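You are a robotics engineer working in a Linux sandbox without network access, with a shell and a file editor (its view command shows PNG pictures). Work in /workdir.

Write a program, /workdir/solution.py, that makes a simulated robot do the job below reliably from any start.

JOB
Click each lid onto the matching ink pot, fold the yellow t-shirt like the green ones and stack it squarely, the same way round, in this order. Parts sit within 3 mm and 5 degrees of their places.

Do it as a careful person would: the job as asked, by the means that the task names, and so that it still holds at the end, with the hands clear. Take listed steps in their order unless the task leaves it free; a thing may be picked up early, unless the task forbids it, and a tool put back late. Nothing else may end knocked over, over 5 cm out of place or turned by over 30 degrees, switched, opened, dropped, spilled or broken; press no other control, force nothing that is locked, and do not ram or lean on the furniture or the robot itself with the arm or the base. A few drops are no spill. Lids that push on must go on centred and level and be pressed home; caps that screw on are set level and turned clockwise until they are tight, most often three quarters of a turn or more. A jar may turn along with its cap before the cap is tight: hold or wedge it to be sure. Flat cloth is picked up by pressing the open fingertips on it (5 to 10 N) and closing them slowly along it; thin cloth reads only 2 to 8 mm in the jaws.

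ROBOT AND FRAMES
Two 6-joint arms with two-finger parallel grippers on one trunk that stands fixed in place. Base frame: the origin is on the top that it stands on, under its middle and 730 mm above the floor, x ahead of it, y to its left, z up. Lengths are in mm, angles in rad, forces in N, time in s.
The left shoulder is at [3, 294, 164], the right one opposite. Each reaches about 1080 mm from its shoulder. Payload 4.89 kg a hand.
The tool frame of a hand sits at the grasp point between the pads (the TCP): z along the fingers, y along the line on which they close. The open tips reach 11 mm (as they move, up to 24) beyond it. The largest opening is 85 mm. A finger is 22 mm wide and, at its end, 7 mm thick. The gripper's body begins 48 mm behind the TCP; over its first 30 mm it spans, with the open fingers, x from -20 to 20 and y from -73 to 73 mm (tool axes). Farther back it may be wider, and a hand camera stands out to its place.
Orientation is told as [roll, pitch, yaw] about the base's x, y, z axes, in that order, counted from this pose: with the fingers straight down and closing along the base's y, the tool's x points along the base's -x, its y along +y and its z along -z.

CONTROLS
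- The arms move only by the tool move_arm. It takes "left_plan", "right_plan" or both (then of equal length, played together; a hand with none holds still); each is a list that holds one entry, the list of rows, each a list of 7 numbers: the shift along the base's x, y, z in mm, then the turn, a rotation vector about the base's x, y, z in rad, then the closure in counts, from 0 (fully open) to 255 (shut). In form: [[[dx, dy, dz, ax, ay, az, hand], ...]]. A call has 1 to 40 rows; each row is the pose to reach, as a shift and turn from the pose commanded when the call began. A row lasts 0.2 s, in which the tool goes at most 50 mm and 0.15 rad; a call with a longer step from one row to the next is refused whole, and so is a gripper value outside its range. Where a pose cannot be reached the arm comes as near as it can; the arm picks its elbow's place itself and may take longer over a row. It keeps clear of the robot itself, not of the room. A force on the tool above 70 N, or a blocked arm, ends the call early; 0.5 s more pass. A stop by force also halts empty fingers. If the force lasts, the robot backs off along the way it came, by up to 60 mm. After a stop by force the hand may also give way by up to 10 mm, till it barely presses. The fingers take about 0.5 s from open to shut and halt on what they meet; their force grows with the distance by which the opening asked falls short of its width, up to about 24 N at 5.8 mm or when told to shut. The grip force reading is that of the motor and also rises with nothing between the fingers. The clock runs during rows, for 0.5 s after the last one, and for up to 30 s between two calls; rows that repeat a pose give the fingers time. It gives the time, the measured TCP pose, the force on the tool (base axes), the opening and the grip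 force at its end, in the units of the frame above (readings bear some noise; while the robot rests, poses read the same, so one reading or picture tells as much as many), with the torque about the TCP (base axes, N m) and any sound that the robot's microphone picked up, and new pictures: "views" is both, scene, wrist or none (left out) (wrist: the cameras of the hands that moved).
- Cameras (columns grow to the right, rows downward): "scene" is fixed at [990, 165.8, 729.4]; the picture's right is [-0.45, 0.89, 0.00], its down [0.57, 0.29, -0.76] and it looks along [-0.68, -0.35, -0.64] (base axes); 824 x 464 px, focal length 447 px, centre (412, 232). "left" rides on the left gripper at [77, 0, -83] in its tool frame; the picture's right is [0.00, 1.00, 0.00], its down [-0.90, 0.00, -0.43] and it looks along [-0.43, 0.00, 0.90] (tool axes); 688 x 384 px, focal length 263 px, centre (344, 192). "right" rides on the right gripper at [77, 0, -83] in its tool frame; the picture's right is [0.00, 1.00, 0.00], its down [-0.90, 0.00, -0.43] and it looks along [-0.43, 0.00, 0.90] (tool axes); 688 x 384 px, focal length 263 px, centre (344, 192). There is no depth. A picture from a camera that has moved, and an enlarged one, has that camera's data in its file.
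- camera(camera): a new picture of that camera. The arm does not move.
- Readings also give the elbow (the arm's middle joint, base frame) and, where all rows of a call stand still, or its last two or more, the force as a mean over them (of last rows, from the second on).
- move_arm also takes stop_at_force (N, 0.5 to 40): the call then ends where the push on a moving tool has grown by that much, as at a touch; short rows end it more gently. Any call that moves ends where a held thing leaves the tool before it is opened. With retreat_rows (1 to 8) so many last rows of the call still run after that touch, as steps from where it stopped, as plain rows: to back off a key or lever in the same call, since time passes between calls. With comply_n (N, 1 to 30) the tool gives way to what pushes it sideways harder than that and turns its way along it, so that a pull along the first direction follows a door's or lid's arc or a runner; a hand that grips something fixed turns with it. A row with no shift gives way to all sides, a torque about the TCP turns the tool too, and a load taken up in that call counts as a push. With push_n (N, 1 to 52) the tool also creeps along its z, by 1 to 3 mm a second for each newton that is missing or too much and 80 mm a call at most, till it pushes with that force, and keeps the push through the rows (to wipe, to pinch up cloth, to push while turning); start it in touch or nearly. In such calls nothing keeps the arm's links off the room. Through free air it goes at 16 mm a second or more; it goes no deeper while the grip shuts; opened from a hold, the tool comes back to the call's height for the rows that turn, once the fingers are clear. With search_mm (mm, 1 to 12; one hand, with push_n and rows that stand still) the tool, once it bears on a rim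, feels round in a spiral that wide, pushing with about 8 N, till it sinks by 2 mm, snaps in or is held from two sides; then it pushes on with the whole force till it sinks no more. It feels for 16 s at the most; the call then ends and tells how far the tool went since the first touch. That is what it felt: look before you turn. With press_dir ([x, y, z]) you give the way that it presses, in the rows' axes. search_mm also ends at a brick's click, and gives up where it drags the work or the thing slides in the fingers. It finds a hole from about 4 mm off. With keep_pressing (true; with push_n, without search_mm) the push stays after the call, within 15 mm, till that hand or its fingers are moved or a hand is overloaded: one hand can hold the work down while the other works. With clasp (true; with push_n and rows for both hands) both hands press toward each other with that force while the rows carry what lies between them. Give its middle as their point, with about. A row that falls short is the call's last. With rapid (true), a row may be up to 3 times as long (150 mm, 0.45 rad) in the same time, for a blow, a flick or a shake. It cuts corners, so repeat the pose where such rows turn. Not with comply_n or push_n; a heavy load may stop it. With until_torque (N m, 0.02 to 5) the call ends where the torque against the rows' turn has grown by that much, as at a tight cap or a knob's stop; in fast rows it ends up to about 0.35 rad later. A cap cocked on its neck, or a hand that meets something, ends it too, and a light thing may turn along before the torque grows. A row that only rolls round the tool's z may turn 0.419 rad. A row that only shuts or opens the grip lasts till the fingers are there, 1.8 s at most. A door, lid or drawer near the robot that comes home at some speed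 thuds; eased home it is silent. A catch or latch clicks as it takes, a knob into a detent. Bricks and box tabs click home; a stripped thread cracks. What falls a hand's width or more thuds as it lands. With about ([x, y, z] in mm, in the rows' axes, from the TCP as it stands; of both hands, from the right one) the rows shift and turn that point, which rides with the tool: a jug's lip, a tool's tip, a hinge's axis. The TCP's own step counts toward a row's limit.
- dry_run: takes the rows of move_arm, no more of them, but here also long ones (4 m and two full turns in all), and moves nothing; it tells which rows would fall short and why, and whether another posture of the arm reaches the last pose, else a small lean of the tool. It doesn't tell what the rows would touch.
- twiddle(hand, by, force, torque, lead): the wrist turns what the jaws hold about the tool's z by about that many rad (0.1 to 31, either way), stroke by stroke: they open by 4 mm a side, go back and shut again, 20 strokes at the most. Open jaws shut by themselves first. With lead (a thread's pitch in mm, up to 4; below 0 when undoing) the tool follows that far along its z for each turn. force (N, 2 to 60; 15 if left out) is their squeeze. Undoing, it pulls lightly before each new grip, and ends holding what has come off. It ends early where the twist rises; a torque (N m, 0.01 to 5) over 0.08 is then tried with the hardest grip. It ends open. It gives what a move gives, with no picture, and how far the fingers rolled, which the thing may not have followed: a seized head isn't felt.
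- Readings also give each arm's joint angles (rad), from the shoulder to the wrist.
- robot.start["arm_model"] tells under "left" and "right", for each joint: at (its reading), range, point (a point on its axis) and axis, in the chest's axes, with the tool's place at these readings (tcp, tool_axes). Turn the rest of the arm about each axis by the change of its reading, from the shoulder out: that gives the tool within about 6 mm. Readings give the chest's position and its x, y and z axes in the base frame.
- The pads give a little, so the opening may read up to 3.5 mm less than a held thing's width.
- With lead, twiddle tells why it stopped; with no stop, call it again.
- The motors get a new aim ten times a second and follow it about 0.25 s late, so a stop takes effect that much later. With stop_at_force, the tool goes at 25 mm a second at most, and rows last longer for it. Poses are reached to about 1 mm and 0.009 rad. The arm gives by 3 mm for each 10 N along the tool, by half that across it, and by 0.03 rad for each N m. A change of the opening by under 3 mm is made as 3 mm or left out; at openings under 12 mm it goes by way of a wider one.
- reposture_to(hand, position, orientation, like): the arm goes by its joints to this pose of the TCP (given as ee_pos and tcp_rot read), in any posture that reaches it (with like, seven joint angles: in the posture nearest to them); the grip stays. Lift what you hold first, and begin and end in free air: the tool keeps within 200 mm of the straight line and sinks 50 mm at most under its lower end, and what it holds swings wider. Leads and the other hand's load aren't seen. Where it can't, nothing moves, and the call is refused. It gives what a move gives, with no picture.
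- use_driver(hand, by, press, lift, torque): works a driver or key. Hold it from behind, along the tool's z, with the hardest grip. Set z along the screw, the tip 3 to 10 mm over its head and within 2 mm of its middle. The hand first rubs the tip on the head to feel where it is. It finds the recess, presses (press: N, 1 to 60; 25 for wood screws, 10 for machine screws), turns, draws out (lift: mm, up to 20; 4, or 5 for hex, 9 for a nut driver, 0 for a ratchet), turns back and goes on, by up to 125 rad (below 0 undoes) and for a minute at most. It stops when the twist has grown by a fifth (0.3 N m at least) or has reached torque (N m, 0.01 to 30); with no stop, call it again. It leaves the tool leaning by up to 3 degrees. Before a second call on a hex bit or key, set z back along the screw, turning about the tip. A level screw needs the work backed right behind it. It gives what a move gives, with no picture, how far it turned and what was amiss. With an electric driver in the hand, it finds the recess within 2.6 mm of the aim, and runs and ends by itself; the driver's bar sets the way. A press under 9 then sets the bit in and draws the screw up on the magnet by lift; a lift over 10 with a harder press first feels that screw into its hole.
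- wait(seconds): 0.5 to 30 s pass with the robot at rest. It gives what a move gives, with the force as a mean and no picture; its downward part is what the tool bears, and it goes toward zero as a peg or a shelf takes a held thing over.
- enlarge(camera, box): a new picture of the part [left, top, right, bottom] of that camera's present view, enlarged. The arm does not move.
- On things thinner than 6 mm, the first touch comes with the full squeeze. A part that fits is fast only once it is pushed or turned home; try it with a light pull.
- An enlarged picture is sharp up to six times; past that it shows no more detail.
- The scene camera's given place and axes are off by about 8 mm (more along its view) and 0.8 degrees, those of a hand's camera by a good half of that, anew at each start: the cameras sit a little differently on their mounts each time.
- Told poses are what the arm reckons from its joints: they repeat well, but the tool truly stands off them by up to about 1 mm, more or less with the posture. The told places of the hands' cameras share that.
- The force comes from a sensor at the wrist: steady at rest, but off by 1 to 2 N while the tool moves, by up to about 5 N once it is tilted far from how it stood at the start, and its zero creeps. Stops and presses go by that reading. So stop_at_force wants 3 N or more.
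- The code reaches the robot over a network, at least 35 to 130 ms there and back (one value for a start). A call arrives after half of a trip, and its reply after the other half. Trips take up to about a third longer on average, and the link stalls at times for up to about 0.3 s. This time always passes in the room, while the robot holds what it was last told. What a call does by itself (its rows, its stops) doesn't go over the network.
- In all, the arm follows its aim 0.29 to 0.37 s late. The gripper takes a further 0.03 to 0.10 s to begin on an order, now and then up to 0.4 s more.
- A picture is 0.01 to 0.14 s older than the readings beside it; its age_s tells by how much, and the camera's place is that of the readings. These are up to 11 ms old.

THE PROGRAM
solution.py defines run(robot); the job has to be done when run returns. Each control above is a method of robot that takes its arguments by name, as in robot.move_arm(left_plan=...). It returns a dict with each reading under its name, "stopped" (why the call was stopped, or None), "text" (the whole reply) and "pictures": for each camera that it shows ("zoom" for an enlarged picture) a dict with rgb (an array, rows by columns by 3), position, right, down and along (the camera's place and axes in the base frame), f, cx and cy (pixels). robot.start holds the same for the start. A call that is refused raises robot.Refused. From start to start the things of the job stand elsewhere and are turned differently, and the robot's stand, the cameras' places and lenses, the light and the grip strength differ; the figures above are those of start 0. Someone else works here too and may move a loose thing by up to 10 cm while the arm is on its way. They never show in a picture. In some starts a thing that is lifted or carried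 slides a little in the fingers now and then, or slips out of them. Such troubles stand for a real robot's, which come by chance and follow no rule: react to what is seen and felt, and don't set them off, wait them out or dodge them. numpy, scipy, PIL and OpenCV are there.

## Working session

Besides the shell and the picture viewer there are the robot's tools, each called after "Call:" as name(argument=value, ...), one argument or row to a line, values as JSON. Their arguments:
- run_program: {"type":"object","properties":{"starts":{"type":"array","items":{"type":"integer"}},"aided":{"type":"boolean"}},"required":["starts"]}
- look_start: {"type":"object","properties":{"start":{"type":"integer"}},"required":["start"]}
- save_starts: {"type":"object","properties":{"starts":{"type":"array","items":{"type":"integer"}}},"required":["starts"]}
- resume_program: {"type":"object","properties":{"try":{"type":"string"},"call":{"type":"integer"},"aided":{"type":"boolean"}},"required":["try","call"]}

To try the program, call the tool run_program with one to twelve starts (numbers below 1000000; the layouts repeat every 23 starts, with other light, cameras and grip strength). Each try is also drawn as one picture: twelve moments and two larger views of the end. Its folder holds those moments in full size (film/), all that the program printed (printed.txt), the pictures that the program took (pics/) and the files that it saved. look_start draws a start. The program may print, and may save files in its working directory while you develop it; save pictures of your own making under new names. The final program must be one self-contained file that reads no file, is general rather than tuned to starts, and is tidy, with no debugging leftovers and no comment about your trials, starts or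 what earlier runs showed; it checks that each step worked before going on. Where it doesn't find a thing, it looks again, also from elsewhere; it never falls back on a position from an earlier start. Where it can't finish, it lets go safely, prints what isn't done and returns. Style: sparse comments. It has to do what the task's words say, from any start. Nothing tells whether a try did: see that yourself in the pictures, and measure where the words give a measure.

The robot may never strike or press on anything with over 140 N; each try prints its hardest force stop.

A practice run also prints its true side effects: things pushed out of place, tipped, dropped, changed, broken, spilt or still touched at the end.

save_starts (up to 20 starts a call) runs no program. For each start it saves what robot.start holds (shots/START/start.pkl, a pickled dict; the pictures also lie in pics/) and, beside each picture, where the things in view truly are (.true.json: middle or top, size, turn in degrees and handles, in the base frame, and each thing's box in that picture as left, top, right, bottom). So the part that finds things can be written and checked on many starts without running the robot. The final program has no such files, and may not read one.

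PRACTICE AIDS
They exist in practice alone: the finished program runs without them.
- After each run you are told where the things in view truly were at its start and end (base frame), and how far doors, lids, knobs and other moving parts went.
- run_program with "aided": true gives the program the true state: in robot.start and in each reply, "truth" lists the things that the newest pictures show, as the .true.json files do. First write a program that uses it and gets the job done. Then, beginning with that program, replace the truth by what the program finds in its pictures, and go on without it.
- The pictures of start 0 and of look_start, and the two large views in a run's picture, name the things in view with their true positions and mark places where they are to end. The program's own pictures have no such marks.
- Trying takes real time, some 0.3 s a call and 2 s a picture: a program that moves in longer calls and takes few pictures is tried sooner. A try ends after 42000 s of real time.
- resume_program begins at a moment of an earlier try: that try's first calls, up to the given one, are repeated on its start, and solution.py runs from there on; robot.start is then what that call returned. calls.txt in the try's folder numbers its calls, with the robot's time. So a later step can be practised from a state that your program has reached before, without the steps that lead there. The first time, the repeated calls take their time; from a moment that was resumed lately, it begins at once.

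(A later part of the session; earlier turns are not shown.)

```bash
cd /workdir && cat src/c_lids.py src/h_run.py src/xdev.py src/x12.py src/dev.py
```

```text
# ---------------------------------------------------------------- closing the pots

TIP_HOLDING, TIP_SHUT = 23.4, 24.3
PITCHES = (0.0, 0.25, 0.5, 0.75)
STUDY = ((0.1, 0, 0), (0.45, -2.1, -1.2), (0.45, 0, 0), (0.45, 2.1, 1.2), (0.5, 3.1, 0), (0.3, 1, -0.6), (0.3, -1, 2), (0.2, 2, -2))
SURVEY = ((430, 130), (200, 200), (660, 100), (400, -150), (400, 400), (150, 50))


def lid_grasp(top, normal, yaw, pitch):
    """The pose that holds a lid by its sides; a leaning hand takes it with the pads' lower corners."""
    r = tip_to(normal) @ tool(yaw, pitch)
    inset = 8 * min(1, pitch / 0.6)
    return top + normal * (-8.5 + (11 - inset) * np.sin(pitch)) - TIP_HOLDING * r[:, 2] + inset * r[:, 0], r


def hover(p, r):
    return p - 80 * r[:, 2] - 8 * r[:, 0]


class Pots:
    def __init__(self, arms):
        self.arms = arms
        self.pots, self.lids, self.was, self.order, self.closed = {}, {}, {}, [], set()
        self.normal, self.looks = Z, 0

    def along(self):
        return unit(self.pots[self.order[-1]] - self.pots[self.order[0]])

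    def off_strip(self, p):
        d = (p - self.pots[self.order[2]])[..., :2]
        along = unit(self.along()[:2])
        return norm(d - np.clip(dot(d, along), -110, 110)[..., None] * along)

    def note_lids(self, rounds):
        for _, colour, centre, _, quality in sorted(rounds, key=lambda f: (f[0] == "lid", f[4])):
            if quality > 0.7 and colour not in self.closed and 25 < self.off_strip(centre) < 450:
                if colour not in self.lids or norm((self.lids[colour][0] - centre)[:2]) > 8:
                    self.lids[colour] = at(centre, HEIGHT["lid"]), Z

    def study(self, hand, middle, along):
        """Looks at the strip from several sides, which also tells the error of the hand's camera."""
        slots = middle + PITCH * np.arange(-4, 5)[:, None] * along
        spin = heading(middle - BASES[hand])
        votes, row, seen, rounds, views = np.zeros((9, 5)), slice(2, 7), [], [], 0
        for slant, side, extra in STUDY:
            if views >= 4 and np.all(votes[row].max(1) > 1.4):
                break
            if not self.arms.view(slots[row][2], 300, (hand,), slant, spin + side, spin + extra):
                continue
            pic = self.arms.picture(hand)
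            found = [f for f in find_rounds(pic, middle, (300, 300)) if f[4] > 0.7]
            pots = [(norm(slots - f[2]).argmin(), f) for f in found if f[0] == "pot" and norm(slots - f[2]).min() < 20]
            for k, f in pots:
                votes[k, list(HUES).index(f[1])] += f[4]
            seen += [(f[:2], pic, f[2]) for f in found]
            rounds += found
            views += len(pots) >= 2
            row = max((slice(k, k + 5) for k in (2, 1, 3, 0, 4)), key=lambda part: votes[part].max(0).sum())
        places, ranks = slots[row], linear_sum_assignment(-votes[row])
        if views < 3 or np.any(votes[row][ranks] == 0):
            return False
        self.order = [list(HUES)[k] for k in ranks[1]]
        self.pots = dict(zip(self.order, places))
        self.note_lids(rounds)
        known = {"pot": self.pots, "lid": {colour: lid[0] for colour, lid in self.lids.items()}}
        seen = [s for s in seen if s[0][1] in known[s[0][0]] and norm(s[2] - known[s[0][0]][s[0][1]]) < 20]
        error, true = calibrate(seen, self.order)
        self.arms.mount[hand] = self.arms.mount[hand] + error
        keys = [key for key, _, _ in seen]
        sure = [k for k, colour in enumerate(self.order) if keys.count(("pot", colour)) > 1]
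        if len(sure) < 3:
            return False
        step, first = np.polyfit(sure, [true["pot", self.order[k]] for k in sure], 1)
        self.pots = {colour: first + k * step for k, colour in enumerate(self.order)}
        self.lids.update({colour: (at(p, 14), Z) for (kind, colour), p in true.items() if kind == "lid" and keys.count((kind, colour)) > 1})
        say('study', hand, views, len(seen), error[:3], error[6:] * 100, first, step, len(self.lids))  # dev
        return True

    def survey(self):
        for spot in SURVEY * 2:
            hand = self.arms.view(at(spot, 20), 480)
            strip = hand and find_strip(find_rounds(self.arms.picture(hand), spot, (450, 450)))
            if strip and self.study("left", *strip[:2]):
                self.study("right", self.pots[self.order[2]], self.along())
                return
        raise Unfinished("the ink pots were not found")

    def follow_strip(self, hands):
        """Finds the strip again, with or without lids on it."""
        for distance, slant, side in ((330, 0.2, 0), (330, 0.45, 2), (450, 0.45, -2)):
            middle = self.pots[self.order[2]]
            hand = self.arms.view(middle, distance, hands, slant, side)
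            if not hand:
                continue
            pic = self.arms.picture(hand)
            rounds = [(self.order.index(f[1]), on_plane(pic, project(pic, f[2]), middle[2] + 2 * (f[0] == "lid")))
                      for f in find_rounds(pic, middle, (280, 280)) if (f[0] == "lid") == (f[1] in self.closed)]
            lines = [(p - i * (q - p) / (j - i), (q - p) / (j - i)) for i, p in rounds for j, q in rounds
                     if i < j and abs(norm(q - p) / (j - i) - PITCH) < 3]
            support = [len({k for k, p in rounds if norm(first + k * step - p) < 5}) for first, step in lines]
            if support and max(support) >= 3:
                first, step = lines[int(np.argmax(support))]
                self.pots = {colour: at(first + k * step, middle[2]) for k, colour in enumerate(self.order)}
                return

    def measure_lid(self, hand, colour, guess, heights=()):
        """Measures a lid near a guess in a close picture, and notes it if it is there."""
        pic = self.arms.close_up(hand, guess, 34 + 8 * len(heights))
        guesses = [guess] + [on_plane(pic, project(pic, guess), z) for z in heights]
        top, normal, merit = max((fit_lid(pic, g, np.eye(3), np.array([8, 8, 5, 0.4, 0.4])) for g in guesses), key=lambda f: f[2])
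        face = sample(pic["rgb"], project(pic, top + np.array([4.0, 8, 12, 16])[:, None, None] * (RING @ tip_to(normal).T)))
        tints = {c: np.percentile(tint(face, c), 80) for c in HUES if c != "black"}
        shown = max(tints, key=tints.get) if max(tints.values()) > 0.2 else "black"
        say('lid', colour, shown, hand, top, round(np.degrees(np.arccos(normal[2])), 1), round(merit, 2), 'err', self.arms.err(colour, top, normal))  # dev
        snap('lid_%s_%d' % (colour, self.arms.last['time_s']), pic)  # dev
        if merit < 0.47 or shown not in (colour, "black"):
            return False
        self.lids[colour] = top, normal if normal[2] < np.cos(0.12) else Z
        return True

    def spot_lid(self, hand, colour, spot, span):
        """Looks for a lid in all that a hand's camera sees."""
        pic = self.arms.picture(hand)
        rounds = find_rounds(pic, spot, (span, span))
        self.note_lids([f for f in rounds if f[1] != colour and f[0] == "lid" and f[4] > 0.8])
        guesses = [on_plane(pic, project(pic, f[2]), 13) for f in sorted(rounds, key=lambda f: -f[4])
                   if f[1] == colour and (f[0] == "lid" or self.off_strip(f[2]) > 25)]
        return any(self.measure_lid(hand, colour, guess, (28, 43)) for guess in guesses[:2])

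    def search_lid(self, colour, near):
        """Looks for a lid where it was last, round the strip and then all over the table."""
        middle = self.pots[self.order[2]]
        around = [(middle + 170 * level(heading(self.along()) + a), 330) for a in (1.3, -1.3, 0, 3.1, 2.2, -2.2)]
        spots = [(near, 260), (near, 330)] + around + [(spot, 430) for spot in SURVEY]
        for spot, distance in spots:
            self.looks += 1
            hand = self.arms.view(at(spot, 10), distance, HANDS, 0.3, 2.4 * self.looks)
            if hand and self.spot_lid(hand, colour, spot, distance):
                return True
        return False

    def finger_room(self, colour, p, r):
        corners = np.array([p + r @ [x, s * y, z] for x in (-11, 0, 11) for s in (-1, 1) for y, z in ((26, 21), (34, 21), (40, 0))])
        others = [norm((corners - top)[:, :2]).min() - 18 for c, (top, _) in self.lids.items() if c != colour]
        return min(self.off_strip(corners).min() - 20, 5 * corners[:, 2].min(), *others)

    def set_downs(self, hand, top, normal, pitch, yaws):
        """The best way to bring a held lid to a place: its cost, the yaw and the other arm's parking."""
        poses = [lid_grasp(top, normal, yaw, pitch) for yaw, _ in yaws]
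        cost, parking = self.arms.rate(hand, np.array([[hover(p, r), p] for p, r in poses]), np.array([[r] for _, r in poses]))
        cost = cost + [extra for _, extra in yaws]
        return cost.min(), yaws[cost.argmin()][0], parking[cost.argmin()]

    def pot_yaws(self):
        return [(heading(self.along()) + flip + off, 2 * off ** 2) for flip in (0, np.pi) for off in (0, -0.3, 0.3, -0.6, 0.6)]

    def choose_grasp(self, colour, top, normal):
        """Hand, yaw, pitch and parking for a lid, and whether it has to be passed on to the other hand."""
        yaws = np.arange(24) * np.pi / 12
        choices = []
        for hand in HANDS:
            for pitch in PITCHES:
                poses = [lid_grasp(top, normal, yaw, pitch) for yaw in yaws]
                cost, parking = self.arms.rate(hand, np.array([[hover(p, r), p] for p, r in poses]),
                                               np.array([[r] for _, r in poses]))
                spare = np.array([self.finger_room(colour, p, r) for p, r in poses])
                cost = cost + (np.maximum(8 - spare, 0) / 5) ** 2 + 3 * pitch + 0.5 * (hand == "right")
                cost += 40 * (np.cos(yaws) * normal[1] - np.sin(yaws) * normal[0]) ** 2
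                cost += 0.15 * np.abs(wrap(yaws - heading(self.along()), np.pi))
                k = cost.argmin()
                if np.isfinite(cost[k]):
                    direct = self.set_downs(hand, self.pots[colour] + 3 * Z, Z, pitch, self.pot_yaws())[0]
                    choices.append((cost[k] + min(direct, 8), hand, yaws[k], pitch, parking[k], direct > 8))
        return min(choices)[1:] if choices else None

    def holding(self, hand):
        return 31 < self.arms.width(hand) < 41

    def approach(self, colour):
        """Brings a hand over a lid and measures it from there; gives the grasp."""
        arms = self.arms
        for attempt in range(5):
            if colour not in self.lids and not self.search_lid(colour, self.was.get(colour, self.pots[colour])):
                raise Unfinished(f"the {colour} lid was not found")
            top, normal = self.lids.pop(colour)
            self.was[colour] = top
            choice = self.choose_grasp(colour, top, normal)
            if not choice:
                continue
            hand, yaw, pitch, parking, _ = choice
            p, r = lid_grasp(top, normal, yaw, pitch)
            if not arms.enter(hand, hover(p, r), r, parking, counts(52)):
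                continue
            if self.measure_lid(hand, colour, top) or self.spot_lid(hand, colour, top, 200):
                if norm(self.lids[colour][0] - top) < 9 and self.lids[colour][1] @ normal > np.cos(0.1 + 0.05 * attempt):
                    return choice
        return None

    def pick(self, colour, hand, yaw, pitch):
        """Takes a lid; gives its top and its normal in the tool's axes."""
        arms = self.arms
        top, normal = self.lids[colour]
        p, r = lid_grasp(top, normal, yaw, pitch)
        arms.go(hand, (p + 22 * normal, r))
        if arms.go(hand, (p, r), step=6, stop_at_force=6) or norm(arms.pos(hand) - p) < 5:
            arms.go(hand, (arms.aim[hand][0] + bool(arms.last["stopped"]) * 2 * Z, r), (None, r, 255))
        arms.go(hand, (p + 25 * normal, r), (hover(p, r), r), step=25)
        say('picked', hand, np.degrees([yaw, pitch]), arms.width(hand), odd(arms.last))  # dev
        if not self.holding(hand):
            arms.go(hand, (hover(p, r), r, counts(52)))
            return None
        del self.lids[colour]
        return r.T @ (top - p), r.T @ normal

    def set_aside(self, colour, hand, pitch, held, facing):
        """Puts a held lid down on the table, where both hands reach it."""
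        arms = self.arms
        middle = self.pots[self.order[2]]
        spots = [at(middle + d * level(heading([450, -150] - middle[:2]) + a), 12) for d in (130, 180) for a in (0, 0.5, -0.5)]
        spot = max(spots, key=lambda s: min([70, self.off_strip(s)] + [norm(s - lid[0]) for lid in self.lids.values()]))
        _, yaw, parking = self.set_downs(hand, spot, Z, pitch, [(a, 0) for a in np.arange(12) * np.pi / 6])
        p, r = lid_grasp(spot, Z, yaw, pitch)
        if arms.enter(hand, hover(p, r), r, parking):
            r = turn(np.cross(r @ facing, Z)) @ r
            p = spot - r @ held
            arms.go(hand, (p + 18 * Z, r))
            arms.go(hand, (p - 8 * Z, r), step=3, stop_at_force=3)
            arms.go(hand, (None, r, counts(52)), (hover(p, r), r))
        self.lids[colour] = spot, Z

    def line_up(self, colour, hand, held, facing):
        """Measures the pot's rim and the held lid in one picture; gives the lid's place in the hand, or None."""
        arms = self.arms
        tcp, axes = arms.pose(hand)
        pic = arms.close_up(hand, 0.4 * self.pots[colour] + 0.6 * (tcp + axes @ held), 54)
        frame = np.stack([np.cross(axes[:, 1], axes @ facing), axes[:, 1], axes @ facing], 1)
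        top, up, merit = fit_lid(pic, tcp + axes @ held, frame, np.array([9, 2.5, 5, 0.4, 0.08]), 0.01)
        rim, tilt, quality = fit_round([pic], "pot", colour, self.pots[colour], self.normal, (0.3, 2.0))
        say('seat', colour, 'rim', rim - self.pots[colour], round(np.degrees(np.arccos(tilt[2])), 1), round(quality, 2), 'lid', axes.T @ (top - tcp) - held, np.degrees(axes.T @ up - facing)[:2], round(merit, 2), 'err', arms.err(colour, top, up), arms.perr(self.order.index(colour), rim))  # dev
        snap('seat_%s_%d' % (colour, arms.last['time_s']), pic)  # dev
        if quality < 0.6 or abs(rim[2] - self.pots[colour][2]) > 8:
            self.follow_strip((hand,))
            return None
        shift = at(rim - self.pots[colour], 0)
        self.pots = {c: place + shift for c, place in self.pots.items()}
        self.pots[colour], self.normal = rim, tilt if tilt[2] < np.cos(0.05) else Z
        return (axes.T @ (top - tcp), axes.T @ up) if merit > 0.45 else (held, facing)

    def lower(self, hand, p, r, held):
        """Lowers a held lid toward its seated pose; on the rim it rocks a little, and then tries beside it."""
        arms, normal = self.arms, self.normal
        rim = 6.8
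        arms.go(hand, (p + 20 * normal, r))
        for shift in ((0, 0), (0, 2), (0, -2), (2, 0), (-2, 0)):
            aim = p + np.cross(normal, np.cross(r @ [*shift, 0], normal))
            arms.go(hand, *[(aim + (rim + 5) * normal, r)] * 3)
            aim = aim - np.cross(normal, np.cross(arms.pos(hand) - aim, normal)).clip(-1.5, 1.5)
            arms.go(hand, (aim + (rim + 4) * normal, r), (aim - 8 * normal, r), step=2, stop_at_force=3.5)
            height = (arms.pos(hand) - p) @ normal
            say('touch', shift, round(height, 1), odd(arms.last)[1:])  # dev
            if not arms.last["stopped"] or not self.holding(hand) or height > 12:
                break
            rim = max(rim, height)
            if height > rim - 4.8:
                mouth = r @ held - 10 * normal
                rocks = [turn(0.07 * (k < 14) * tip_to(normal) @ level(k * np.pi / 4)) for k in range(16)]
                arms.follow({hand: [(arms.aim[hand][0] + mouth - rock @ mouth, rock @ r, 255) for rock in rocks]},
                            push_n=6, press_dir=(-normal).tolist())
                height = (arms.pos(hand) - p) @ normal
                say('rocked', round(height, 1), odd(arms.last))  # dev
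            if arms.heard("snap") or height < rim - 4 and self.holding(hand):
                return True
            arms.go(hand, (arms.pos(hand) + (rim + 5 - height) * normal, r))
        arms.go(hand, (p + 35 * normal, r))
        return False

    def seat(self, colour, hand, pitch, held, facing):
        """Sets a held lid on its pot, and lets go only if it has sunk over the neck; gives its top."""
        arms = self.arms
        arms.sounds.clear()
        for attempt in range(3):
            yaws = self.pot_yaws()
            _, yaw, parking = self.set_downs(hand, self.pots[colour] + 3 * Z, self.normal, pitch, yaws[attempt // 2::1 + attempt // 2])
            p, r = lid_grasp(self.pots[colour] + 3 * Z, self.normal, yaw, pitch)
            arms.enter(hand, hover(p, r), r, parking)
            if not self.holding(hand):
                return None
            place = self.line_up(colour, hand, held, facing)
            if place is None:
                continue
            held, facing = place
            r = tip_to(self.normal) @ tool(yaw, pitch)
            skew = np.cross(r @ facing, self.normal)
            if norm(skew) > 0.35:
                break
            r = turn(r[:, 1] * (skew @ r[:, 1]) * (norm(skew) > 0.04)) @ r
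            if self.lower(hand, self.pots[colour] + 3 * self.normal - r @ held, r, held):
                top = arms.pos(hand) + arms.rot(hand) @ held
                arms.go(hand, (None, None, counts(48)), (None, None), (arms.aim[hand][0] + 30 * self.normal,))
                return top
        if self.holding(hand):
            self.set_aside(colour, hand, pitch, held, facing)
        return None

    def press(self, top, hands):
        """Presses the middle of a seated lid with the edge of the shut fingertips till it clicks."""
        arms, normal = self.arms, self.normal
        shapes = np.array([(yaw, pitch) for pitch in (0.15, 0.3, 0.5) for yaw in np.arange(24) * np.pi / 12])
        r = np.array([tip_to(normal) @ tool(*shape) for shape in shapes])
        p = top - TIP_SHUT * r[..., 2] + 10 * r[..., 0]
        choices = []
        for rank, hand in enumerate(hands):
            cost, parking = arms.rate(hand, np.stack([p + 25 * normal, p], 1), r[:, None])
            cost = cost + 4 * shapes[:, 1] + rank
            choices.append((cost.min(), hand, cost.argmin(), parking[cost.argmin()]))
        _, hand, k, parking = min(choices)
        p, r = p[k], r[k]
        if hand != hands[0] or parking or norm(arms.pos(hand) - p) > 60 or norm(rotvec(r @ arms.rot(hand).T)) > 0.6:
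            arms.go(hands[0], (arms.pos(hands[0]) + 50 * Z,))
            if not arms.enter(hand, p + 60 * normal, r, parking, 255):
                return False
        arms.go(hand, (p + 20 * normal, r, 255), (p + 7 * normal, r))
        arms.go(hand, (p - 8 * normal, r), step=2, stop_at_force=4)
        for push in (28, 42, 52) if arms.last["stopped"] else ():
            arms.follow({hand: [(*arms.aim[hand], 255)] * 6}, push_n=push, press_dir=(-normal).tolist())
            say('press', hand, np.degrees(shapes[k, 1]), push, arms.pos(hand) - p, arms.force(hand), odd(arms.last))  # dev
            if arms.heard("snap"):
                break
        arms.go(hand, (p + 5 * normal, r), (p + 70 * normal, r), step=25)
        return arms.heard("snap")

    def click(self, colour, top, hand):
        """Presses a seated lid home, measuring it anew where it has not clicked; false if it is no longer on its pot."""
        for _ in range(4):
            if self.press(top, (hand, OTHER[hand])):
                return True
            self.follow_strip(HANDS)
            top = self.pots[colour] + 3 * Z
            hand = self.arms.view(top, 190, HANDS, 0.4) or hand
            if not self.measure_lid(hand, colour, top):
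                return False
            top = self.lids.pop(colour)[0]
        raise Unfinished(f"the {colour} lid has not clicked on")

    def close(self, colour):
        for _ in range(7):
            grasp = self.approach(colour)
            if not grasp:
                continue
            hand, yaw, pitch, _, relay = grasp
            held = self.pick(colour, hand, yaw, pitch)
            if held and relay:
                self.set_aside(colour, hand, pitch, *held)
            top = self.seat(colour, hand, pitch, *held) if held and not relay else None
            if top is not None:
                self.closed.add(colour)
                if self.click(colour, top, hand):
                    return
                self.closed.remove(colour)
        raise Unfinished(f"the {colour} lid is not on its pot")


# ---------------------------------------------------------------- the job

def stand_clear(arms):
    """Sets down what a hand still holds, and takes both hands up."""
    for hand in HANDS:
        if arms.grip[hand] > 250 and arms.width(hand) > 1:
            arms.go(hand, (at(arms.pos(hand), 30),), step=5, stop_at_force=4)
            arms.go(hand, (None, None, counts(50)))
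    for hand in HANDS:
        if arms.pos(hand)[2] < 170:
            arms.go(hand, (at(arms.pos(hand), 190),), step=30)


def run(robot):
    arms, undone = Arms(robot), []
    arms.robot = Spy(robot)  # dev

    def attempt(step, *args):
        try:
            step(*args)
        except (Unfinished, robot.Refused, ArithmeticError, LookupError, ValueError, cv2.error) as trouble:
            devtrouble()  # dev
            undone.append(str(trouble))
            stand_clear(arms)

    pots = Pots(arms)
    attempt(pots.survey)
    for colour in pots.order:
        if LIDS:  # dev
            attempt(pots.close, colour)  # dev
    shirt = Shirt(arms, list(pots.pots.values()))
    attempt(shirt.put_away)
    stand_clear(arms)
    devend(shirt)  # dev
    print("Not done: " + "; ".join(undone) if undone else "Done.")
N = [0]
def devlook(self, tag, pic, shirt):
    N[0] += 1
    t = truth(self.arms.robot.last_camera, 'yellow')
    keep('v_%02d%s' % (N[0], tag), pic, t)
    self.last_truth = t and t[0]
    say('look', N[0], tag, 't=%.0f' % self.arms.last['time_s'], shirt and shirt.cut, t and {k: v for k, v in t[0].items() if k in ('own_corners', 'lies_open', 'neck', 'top_z')})
def devpeek(self, tag, spot, half=260):
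    N[0] += 1
    peek(self.arms, '%02d%s' % (N[0], tag), spot, half)
def devpile(self, fit, lie, pic):
    t = truth(self.arms.robot.last_camera, 'folded green')
    N[0] += 1
    keep('p_%02d' % N[0], pic, t)
    say('pile', round(fit, 2), lie.neck[:2], round(np.degrees(wrap(lie.angle)), 1), [(x['centre'][:2], x['yaw'] - 90) for x in t])
def devtruth(self, tag):
    r = self.arms.robot.camera(camera='scene')
    g, y = truth(r, 'folded green'), truth(r, 'yellow')
    if g and y:
        t = max(g, key=lambda x: x['centre'][2]); l = Lie(t['centre'], np.radians(t['yaw'] - 90))
        say('truth', tag, 'corners', np.array(l.local(np.array(y[0]['corners']))).T.round().tolist(), 'neck', np.array(l.local(np.array(y[0]['neck']))), 'top', y[0]['top_z'], [(x['centre'][:2], x['yaw'] - 90) for x in g])
CHEAT = False
def devpair(self, pair, attempt):
    t = getattr(self, 'last_truth', None)
    if t:
        oc = np.array(t['own_corners'])
        say('pair', [['hem0', 'hem1', 'cuff2', 'cuff3'][norm((oc - p[0])[:, :2]).argmin()] + ':%.0f' % norm((oc - p[0])[:, :2]).min() for p in pair], 'apart', round(norm(pair[0][0] - pair[1][0])))
    return pair
class Spy:
    def __init__(s, robot): s.r = robot; s.last_camera = {}
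    def __getattr__(s, k): return getattr(s.r, k)
    def camera(s, **k):
        s.last_camera = s.r.camera(**k); return s.last_camera

LIDS = True
def devtrouble():
    import traceback
    say(traceback.format_exc()[-600:])
def devend(S):
    if S.table and S.table.pile:
        devtruth(S, 'home')
        devpeek(S, 'end', S.table.pile.lie.neck + 50 * Z, 170)
    say('end t=%.0f' % S.arms.last['time_s'])

TRIES, ROUNDS, TRIM = 9, 2, 5.5
try:
    if start_no() % 2: STIFF = 30.
except ValueError: pass


import time, pickle, os
T0 = time.time()
LOG = open('log.txt', 'w')
def say(*a):
    print('[%.0f]' % (time.time() - T0), *a, file=LOG, flush=True)
def keep(name, pic, extra=None):
    pickle.dump((pic, extra), open(name + '.pkl', 'wb'))
def snap(name, pic):
    return
    cv2.imwrite(name + '.png', pic['rgb'][..., ::-1])
def truth(reply, name):
    return [x for x in reply.get('truth') or [] if name in x['name']]
def start_no():
    return int(os.getcwd().split('start')[-1].split('_')[0])
def odd(r):
    return [l[:150] for l in r['text'].split('\n') if not any(k in l for k in ('_ee_pos', '_rot', '_force', '_torque', '_width', 'joint angles', 'joints allow', 'elbow:', 'chest', 'time_s', 'mean force'))]
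np.set_printoptions(precision=1, suppress=True, linewidth=200)
def _truth(self, name):
    r = self.robot.camera(camera='scene') if self.robot.start.get('truth') else {}
    t = truth(r, name)
    return t[0] if t else None
def _err(self, colour, top, normal):
    t = _truth(self, colour + ' pot lid')
    return t and (top - 5.5 * normal - t['centre'], t['tilt'])
def _perr(self, k, rim):
    t = _truth(self, 'ink pot strip')
    return t and (rim - t['centre'] - 52 * (k - 2) * level(np.radians(t['yaw'] - 90)), t['tilt'])
Arms.err, Arms.perr = _err, _perr
def snap2(name, pic):
    cv2.imwrite(name + '.png', pic['rgb'][..., ::-1])
def ytruth(A, tag=''):
    r = A.robot.camera(camera='scene')
    snap2('s_' + tag, r['pictures']['scene'])
    t = truth(r, 'yellow')
    if t:
        t = t[0]
        say('truth', tag, 't=%.0f' % A.last['time_s'], {k: v for k, v in t.items() if k in ('own_corners', 'lies_open', 'neck', 'top_z', 'size', 'yaw')})
        return t
def look(A, tag, spot, distance=570, hands=HANDS, z=5.0, radius=230):
    hand = A.view(at(spot, 0), distance, hands, radius=radius)
    r = A.robot.camera(camera=hand)
    pic = corrected(r['pictures'][hand], A.mount[hand])
    pic['robot'] = robot_pixels(A, hand, pic)
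    t = truth(r, 'yellow')
    keep('v_' + tag, pic, t)
    say('look', tag, hand, 't=%.0f' % A.last['time_s'], t and {k: v for k, v in t[0].items() if k in ('own_corners', 'lies_open', 'neck', 'top_z')})
    return find_shirt(pic, spot, z=z), t and t[0]
def peek(A, tag, spot, half=260):
    pic = A.robot.camera(camera='scene')['pictures']['scene']
    pic = corrected(pic, np.zeros(8)); spot = np.array(spot, float)
    size = np.clip(pic['f'] * half / ((spot - pic['position']) @ pic['along']), 40, 230) * np.array([824 / 464, 1])
    m = np.clip(project(pic, spot), size, [824, 464] - size)
    snap2('z_' + tag, A.robot.enlarge(camera='scene', box=[int(v) for v in (*(m - size), *(m + size))])['pictures']['zoom'])
```

```bash
cd /workdir && sed -n 325,400p src/a_geo.py; cat src/d_see.py
```

```text
        paths = {h: [] for h in goals}
        now = {h: (*self.aim[h], self.grip[h]) for h in goals}
        for k in range(max(len(way) for way in goals.values())):
            legs = {}
            for h, way in goals.items():
                goal = (*way[min(k, len(way) - 1)], None, None)
                legs[h] = [now[h][i] if goal[i] is None else goal[i] for i in range(3)]
            n = max(len(between(now[h][:2], legs[h][:2], step, spin)[0]) for h in goals)
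            for h, (p, r, g) in legs.items():
                p0, r0, _ = now[h]
                w = rotvec(r @ r0.T)
                paths[h] += [(p0 + (p - p0) * i / n, turn(w * i / n) @ r0, g) for i in range(1, n + 1)]
                now[h] = (p, r, g)
        return paths

    def go(self, hand, *way, step=45.0, **options):
        return self.follow(self.route({hand: way}, step), **options)

    def travel(self, hand, p, r, grip=None):
        """Goes through free air, parking the other arm where it is in the way."""
        other = OTHER[hand]
        for _ in range(3):
            way = None
            if room(hand, joints(hand, p, r), self.angles(other))[0] > -8:
                way = free_way(hand, self.aim[hand], (p, r), self.angles(other))
            if way is None:
                self.make_way(hand, joints(hand, p, r)[None])
                way = free_way(hand, self.aim[hand], (p, r), self.angles(other))
            if way is None:
                return False
            if self.follow({hand: [(*pose, self.grip[hand] if grip is None else grip) for pose in zip(*way)]}):
                return True
            if not self.short:
                return False
            self.go(hand, (self.pos(hand) + 50 * Z,))
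        return False

    def travel_both(self, goals):
        """Brings the hands to their (position, axes, grip), at once where their ways stay apart."""
        if len(goals) == 2:
            ways = {h: free_way(h, self.aim[h], goal[:2], None) for h, goal in goals.items()}
            if all(way is not None for way in ways.values()):
                n = max(len(way[0]) for way in ways.values())
                q = {h: joints(h, *way)[np.minimum(np.arange(n), len(way[0]) - 1)] for h, way in ways.items()}
                apart = gaps(limbs("left", q["left"])[2], limbs("right", q["right"])[2]).min((1, 2))
                if apart.min() > min(60, apart[0] - 5, apart[-1] - 5) and self.follow(
                        {h: [(*pose, self.grip[h] if goals[h][2] is None else goals[h][2]) for pose in zip(*way)]
                         for h, way in ways.items()}):
                    return True
        order = sorted(goals, key=lambda h: -room(h, joints(h, *goals[h][:2]), self.angles(OTHER[h]))[0])
        for hand in order * 2:
            if norm(self.aim[hand][0] - goals[hand][0]) > 3 or norm(rotvec(self.aim[hand][1] @ goals[hand][1].T)) > 0.03 or goals[hand][2] not in (None, self.grip[hand]):
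                if not self.travel(hand, *goals[hand]):
                    return False
        return True

    def make_way(self, hand, q):
        """Parks the other arm where it leaves most room for these postures."""
        other = OTHER[hand]
        now = self.angles(other)

        def merit(angle):
            return min(room(hand, q, parked(angle)).min(), 40) - 3 * abs(angle - now[0])

        for angle in sorted(PARKING, key=merit, reverse=True)[:3]:
            p, r, _ = limbs(other, parked(angle))
            way = free_way(other, self.aim[other], (p[0], r[0]), self.angles(hand))
            if way is not None:
                return self.follow({other: [(*pose, self.grip[other]) for pose in zip(*way)]})
        return False

    def rate(self, hand, p, r, targets=None):
        """Costs of choices, each a row of poses, with the other arm where it stands or parked.

        With targets, the hand's camera has to see the first of them from the first pose, and should see the rest."""
        q = joints(hand, p, np.broadcast_to(r, p.shape + (3,)))


# ---------------------------------------------------------------- seeing cloth

CELL = 2.0


def read(grid, image, points):
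    """The values, at some points, of a map that lies on a level grid."""
    cells = np.moveaxis((np.asarray(points)[..., :2] - grid[0, 0, :2]) / CELL, -1, 0)
    return ndimage.map_coordinates(image, cells.reshape(2, -1), order=1, mode="nearest").reshape(cells.shape[1:])


class Patch:
    """A region of the table, as a mask over a level grid."""

    def __init__(self, mask, grid, rgb, seen):
        self.mask, self.grid, self.rgb = mask, grid, rgb
        self.cut = CELL * (ndimage.binary_dilation(mask) & ~mask & ~ndimage.binary_erosion(seen)).sum()
        self.points = grid[mask]
        self.area = len(self.points) * CELL ** 2
        self.middle = self.points.mean(0)
        cells = max(cv2.findContours(mask.astype(np.uint8), cv2.RETR_EXTERNAL, cv2.CHAIN_APPROX_NONE)[0], key=len)[:, 0]
        self.outline = grid[cells[:, 1], cells[:, 0]]
        self.depths = CELL * (ndimage.distance_transform_edt(mask) - ndimage.distance_transform_edt(~mask))

    def depth(self, points):
        """How far points lie inside the outline."""
        return read(self.grid, self.depths, points)

    def tips(self, radius=36.0):
        """The corners and lobes of the outline, as (tip, outward direction, how far it stands out)."""
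        near = norm(self.outline[:, None] - self.points[None, ::3]) < radius
        inward = (near @ self.points[::3]) / near.sum(1)[:, None] - self.outline
        sharp = ndimage.gaussian_filter1d(0.5 - near.sum(1) * 3 * CELL ** 2 / (np.pi * radius ** 2), 2, mode="wrap")
        peaks = np.flatnonzero((sharp == ndimage.maximum_filter1d(sharp, 25, mode="wrap")) & (sharp > 0.09))
        return [(self.outline[k], -unit(inward[k]), sharp[k]) for k in peaks]


def blob(mask, seed, size=3):
    """The part of a mask that hangs together with a cell, without threads and holes."""
    labels = ndimage.label(cv2.morphologyEx(mask.astype(np.uint8), cv2.MORPH_OPEN, np.ones((size, size))))[0]
    return ndimage.binary_fill_holes((labels == labels[seed]) & (labels > 0))


def from_above(pic, middle, half, z):
    """A picture laid on a level grid: the grid, its colours, their logarithms, and where it is seen."""
    grid = plan_grid(middle, (half, half), CELL, z)
    pixels = project(pic, grid)
    rgb = sample(pic["rgb"], pixels)
    logs = np.moveaxis(np.log(cv2.GaussianBlur(rgb.astype(np.float32), None, 0.7) + 8), -1, 0)
    seen = inside(pic, pixels, 1)
    if "robot" in pic:
        seen &= sample(pic["robot"], pixels) == 0
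    return grid, rgb, logs, seen


def find_shirt(pic, middle, half=480, z=5.0, folded=False):
    """The yellow shirt in a picture, or None; when it is folded, its print may reach its edge."""
    grid, rgb, (r, g, b), seen = from_above(pic, middle, half, z)
    glare = np.minimum(0.56 + (rgb @ [0, 1, -0.78] - 116) / 70, 0.9)
    yellow = np.where(rgb[..., 0] > 246, glare, g - b - 1.2 * np.abs(r - g - 0.15)) * seen
    broad = cv2.GaussianBlur(np.clip(yellow, 0.25, 1), None, 9)
    seed = np.unravel_index(broad.argmax(), broad.shape)
    if broad[seed] < 0.5:
        return None
    mask = yellow > 0.66 * np.median(yellow[broad > 0.85 * broad[seed]])
    mask = blob(cv2.morphologyEx(mask.astype(np.uint8), cv2.MORPH_CLOSE, np.ones((3, 3))), seed)
    if folded:
        mask = blob(cv2.morphologyEx(mask.astype(np.uint8), cv2.MORPH_CLOSE, cv2.getStructuringElement(cv2.MORPH_ELLIPSE, (41, 41))), seed)
    return Patch(mask, grid, rgb, seen) if mask.sum() * CELL ** 2 > 12000 else None


def rectangle(points):
    """The smallest rectangle round some points: its middle, the direction of its long side, its length and width."""
    middle, size, angle = cv2.minAreaRect(points[:, :2].astype(np.float32))
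    return at(middle, 0), np.radians(angle + 90 * (size[1] > size[0])), max(size), min(size)


def find_mat(pic, middle=(480, -230), half=560):
    """The green cutting mat in a picture, or None."""
    grid, rgb, (r, g, b), seen = from_above(pic, middle, half, 0.0)
    green = cv2.medianBlur(np.minimum(g - r, 3 * (g - b) + 0.3).astype(np.float32), 5) * seen
    broad = cv2.GaussianBlur(np.clip(green, 0, 1), None, 25)
    seed = np.unravel_index(broad.argmax(), broad.shape)
    mask = blob(green > 0.55 * broad[seed], seed, 7)
    return Patch(mask, grid, rgb, seen) if broad[seed] > 0.2 and mask.sum() * CELL ** 2 > 90000 else None


def find_edges(pic, axes, near):
    """The far edges of the mat, which is about so far ahead along some axes, and of the table: their axes and distances."""
    best = (-1.0,)
    for skew in np.arange(-0.05, 0.051, 0.005):
        lie = Lie(axes.spot(0, near), axes.angle + skew)
        across, ahead = np.meshgrid(np.arange(-250, 251, 4.0), np.arange(-45, 126, 1.0))
        pixels = project(pic, lie.spot(across, ahead))
        seen = inside(pic, pixels, 2) & (sample(pic["robot"], pixels) == 0)
        change = ndimage.gaussian_filter(np.log(sample(pic["rgb"], pixels) + 8.0), (1.5, 3, 0), (1, 0, 0))
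        mat, step = ((np.minimum(x, 0.05) * seen).sum(1) / np.maximum(seen.sum(1), 30)
                     for x in (np.maximum(change[..., 0] - change[..., 1], 0), norm(change)))
        k = mat[:90].argmax()
        j = k + 11 + step[k + 11:k + 75].argmax()
        best = max(best, (mat[k] + step[j], lie.angle, near + ahead[k, 0], near + ahead[j, 0]))
    return best[1:]


def best_match(read, depth, step, middle, reach, angles):
    """Where a shape, given as the depth inside it on a grid, fits a map best: how well, and the axes at the grid's middle."""
    inner, outer = (depth > 0) & (depth < 28), (depth < 0) & (depth > -28)
    weights = (inner / inner.sum() - outer / outer.sum()).astype(np.float32)
    (rows, columns), more = np.array(depth.shape) // 2, int(reach / step)
    down, across = step * np.mgrid[-rows - more:rows + more + 1, -columns - more:columns + more + 1]
    found = []
    for angle in angles:
        grid = Lie(middle, angle).spot(across, down)
        match = cv2.matchTemplate(read(grid).astype(np.float32), weights, cv2.TM_CCORR)
        row, column = np.unravel_index(match.argmax(), match.shape)
        found.append((match.max(), Lie(grid[row + rows, column + columns], angle)))
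    return max(found, key=lambda fit: fit[0])


def outside(across, down, width, length):
    """How far points lie outside an oblong about the origin."""
    u, v = np.abs(across) - width / 2, np.abs(down) - length / 2
    return np.hypot(np.maximum(u, 0), np.maximum(v, 0)) + np.minimum(np.maximum(u, v), 0)


class Pile:
    """The folded shirts, with axes from their middle toward their fold."""
    width, length, top = 186.0, 224.0, 42.0

    def __init__(self, lie):
        self.lie = lie

    def distance(self, points):
        return outside(*self.lie.local(points), self.width, self.length)

    def face(self, toward):
        """From its middle to the foot of the side that is pushed to slide it in a direction."""
        return 5 * Z - ((self.length if abs(toward @ self.lie.down) > 0.7 else self.width) / 2 + 6) * toward


def find_pile(pic, middle):
    """The pile of pale green shirts in a picture: how well it shows, from 0 to 1, and its axes."""
    grid, rgb, (r, g, b), seen = from_above(pic, middle, 400, Pile.top)
    colours = np.dstack([cv2.medianBlur(g - r, 3), cv2.medianBlur(r - b, 3)])
    own, lie = np.array([0.16, 0.0]), Lie(middle, 0.0)
    searches = (((0.13, 0.19), 6, 260, np.arange(30) * np.pi / 30), (0.11, 3, 60, np.arange(60) * np.pi / 60),
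                (0.11, 1, 6, np.arange(-5, 6) * 0.008))
    for leeway, step, reach, turns in searches:
        like = np.where(seen, np.clip(2 - 1.5 * (np.abs(colours - own) / leeway).max(-1), 0, 1), 0.5)
        down, across = np.mgrid[-132:133:step, -120:121:step]
        fit, lie = best_match(partial(read, grid, like), -outside(across, down - 7, 181, 206), step, lie.neck, reach, lie.angle + turns)
        on = Pile(lie).distance(grid) < -20
        own = np.median(colours[on], 0)
        if ((colours[on][:, 0] > own[0] + 0.08) * lie.local(grid[on])[1]).sum() < 0:
            lie = Lie(lie.spot(0, 14), lie.angle + np.pi)
    return fit, lie


def extent(values, where, at_about):
    """The least and the greatest of the values that lie nearest to some line."""
    off = np.abs(where - at_about)
    near = values[off < off.min() + 3]
    return near.min(), near.max()


def centred(cells, lie, rows):
    """Axes turned and shifted onto the middle line of some rows of cells, and the width of these."""
    across, down = lie.local(cells)
    sides = np.array([extent(across, down, row) for row in rows])
    slope, offset, *_ = theilslopes(sides.mean(1), rows, method="joint")
    return Lie(lie.spot(offset, 0.0), lie.angle + np.arctan(slope)), np.median(np.diff(sides)) + CELL


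def box_of(patch, lie):
    """The axes, from the middle of its upper end, the length and the width of an oblong that lies roughly along some axes."""
    cells = patch.points * [1, 1, 0]
    for _ in range(2):
        down = lie.local(cells)[1]
        lie, width = centred(cells, lie, np.linspace(down.min() + 45, down.max() - 35, 12))
    across, down = lie.local(patch.outline * [1, 1, 0])
    upper = down[np.abs(across) < 60].min() - CELL / 2
    lower = np.median(down[(np.abs(across) < 70) & (down > down.max() - 40)]) + CELL / 2
    return Lie(lie.spot(0, upper), lie.angle), lower - upper, width


def corners_of(patch, lie):
    """Across and down along some axes, the two lower corners of an oblong."""
    across, down = lie.local(patch.points * [1, 1, 0])
    corners = {}
    for s in (1, -1):
        side, end = np.percentile(s * across, 99), down.max()
        for _ in range(2):
            end = np.median([extent(down, s * across, side - u)[1] for u in (10, 16, 22)])
            side = np.median([extent(s * across, down, end - u)[1] for u in (15, 25, 35)])
        corners[s] = (s * (side + CELL / 2), end + CELL / 2)
    return corners


def bulge_of(patch, lie):
    """What sticks out most at a long side of an oblong: by how much, its outermost point, and the way in."""
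    lie, length, _ = box_of(patch, lie)
    across, down = lie.local(patch.points * [1, 1, 0])
    rows, found = np.arange(22, length - 20, 4.0), []
    for s in (1, -1):
        side = np.array([extent(s * across, down, row)[1] for row in rows]) + CELL / 2
        out = side - np.percentile(side, 35)
        k = ndimage.uniform_filter1d(out, 5).argmax()
        found.append((out.max(), lie.spot(s * side.max(), rows[k]), -s * lie.left))
    return max(found, key=lambda bulge: bulge[0])


SHAPE = np.array([(44, -8), (130, 32), (228, 115), (180, 185), (158, 172), (160, 435)], float)
CUFF, HEM = SHAPE[2], SHAPE[5]
NECK = np.array([(0, 13), (24, 10), (48, -8), (62, 3), (130, 36)], float)


class Lie:
    """A shirt's own axes: across from its middle line, and down from its neck toward its hem."""

    def __init__(self, neck, angle):
        self.neck, self.angle, self.down, self.left = at(neck, 0), angle, level(angle), level(angle + np.pi / 2)

    def spot(self, across, down):
        return self.neck + np.multiply.outer(across, self.left) + np.multiply.outer(down, self.down)

    def local(self, points):
        return (points - self.neck) @ self.left, (points - self.neck) @ self.down


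def neck_of(cells, lie):
    """Where the line of neck and shoulders fits the upper edge of some cells, across and down, and how much of it is missing."""
    across, down = lie.local(cells)
    columns = np.arange(-170, 171, 4.0)
    edge = np.array([extent(down, across, u)[0] for u in columns])
    fits = []
    for middle in range(-50, 51, 2):
        near = np.abs(columns - middle) < 116
        rest = edge[near] - np.interp(np.abs(columns[near] - middle), *NECK.T)
        rest -= np.clip(np.polyfit(columns[near], rest, 1)[0], -0.1, 0.1) * (columns[near] - middle)
        top = np.median(rest)
        fits.append((np.abs(rest - top).mean(), middle, top, np.percentile(rest - top, 95)))
    return min(fits)[1:]


def collar_of(shirt, lie):
    """Where the bowed seam of the collar's front has its middle, near the start of some axes; None if it does not show."""
    light = np.log(shirt.rgb[..., 1] + 8.0)
    seam = np.sqrt(np.clip(ndimage.grey_closing(light, 4) - light, 0, 0.15)) * (shirt.depths > 5)
    middles = lie.spot(*np.mgrid[-70:71:2.0, -20:51:2.0].reshape(2, -1))
    bow = np.array([level(lie.angle + a) for a in np.linspace(-1.15, 1.15, 40)])
    match = (read(shirt.grid, seam, middles[:, None] + 54 * bow) - read(shirt.grid, seam, middles[:, None] + 61 * bow)).mean(1)
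    say('collar', match.max())  # dev
    return middles[match.argmax()] if match.max() > 0.11 else None


def marks_of(shirt, lie):
    """On each side, the outermost points of a shirt's upper part and of its lower end."""
    edge = shirt.outline * [1, 1, 0]
    across, down = lie.local(edge)
    return ({s: edge[np.argmax(s * across - 0.25 * down - 999 * (down > 250))] for s in (1, -1)},
            {s: edge[np.argmax(s * across + down - 999 * (s * across > HEM[0] + 30))] for s in (1, -1)})


class Body:
    """The lower end of the shirt, found as a U in its outline, and the marks that can be told from it."""

    def __init__(self, shirt):
        across, up = np.meshgrid(np.arange(-196, 197, 4.0), np.arange(-36, 181, 4.0))
        depth = np.minimum(HEM[0] - 3 - np.abs(across), up)
        inner, outer = (depth > 2) & (depth < 30), depth < -6
        template = (inner / inner.sum() - outer / outer.sum()).astype(np.float32)
        x, y = np.meshgrid(np.arange(-360, 361, 4.0), np.arange(-360, 361, 4.0))
        self.fit = -1.0
        for angle in np.arange(90) * np.pi / 45:
            grid = Lie(shirt.middle, angle).spot(x, -y)
            match = cv2.matchTemplate((shirt.depth(grid) > 0).astype(np.float32), template, cv2.TM_CCORR)
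            row, column = np.unravel_index(match.argmax(), match.shape)
            if match[row, column] > self.fit:
                self.fit, lie = match[row, column], Lie(grid[row + 9, column + 49] - HEM[1] * level(angle), angle)
        cells = shirt.points * [1, 1, 0]
        self.short = self.rough = np.inf
        if self.fit > 0.8:
            lie = centred(cells, lie, np.linspace(235, 385, 10))[0]
            across, down = lie.local(cells)
            lie = Lie(lie.spot(0, np.median([extent(down, across, u)[1] for u in range(-125, 126, 50)]) - HEM[1]), lie.angle)
            middle, self.short, self.rough = neck_of(cells, lie)
            if self.flat(6):
                neck = lie.spot(middle, self.short)
                lie = Lie(neck, heading(lie.spot(0, HEM[1]) - neck))
        self.cuff, self.hem = marks_of(shirt, lie)
        self.lie, self.shirt, self.span = lie, shirt, (self.cuff[1] - self.cuff[-1]) @ lie.left
        r, g, b = np.log(shirt.rgb[shirt.depths > 8] + 8.0).T
        self.print = CELL ** 2 * ((g - r > np.median(g - r) + 0.07) & (r < np.median(r) - 0.2)).sum()

    def flat(self, lenience):
        return self.short < 21 + 3 * lenience and self.rough < 9 + lenience


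FINGER = np.array([(215, 228), (254, 228), (254, 275), (225, 358), (180, 384), (0, 384), (0, 365), (40, 332), (125, 315), (170, 270)])


def robot_pixels(arms, camera, pic):
    """The pixels of a camera's whole picture that show the robot."""
    mask = np.zeros(pic["rgb"].shape[:2], np.uint8)
    if camera in HANDS:
        cv2.fillPoly(mask, [FINGER.astype(np.int32), ([688, 0] + [-1, 1] * FINGER).astype(np.int32)], 1)
    bodies = [part(limbs(h, arms.angles(h))[2], slice(0, 7 if h == camera else None)) for h in HANDS]
    for first, second, radii in [(a[0], b[0], r) for a, b, r in bodies] + [MAST]:
        for a, b, radius in zip(first, second, radii):
            for centre in np.linspace(a, b, int(norm(b - a) / 15) + 2):
                ray = unit(centre - pic["position"])
                u = unit(np.cross(ray, pic["right"] + 0.3 * pic["down"]))
                rim = centre + 1.1 * radius * np.array([np.cos(t) * u + np.sin(t) * np.cross(ray, u) for t in np.arange(10) * np.pi / 5])
                if ((rim - pic["position"]) @ pic["along"]).min() > 15:
                    cv2.fillConvexPoly(mask, project(pic, rim).astype(np.int32), 1)
    return mask
```

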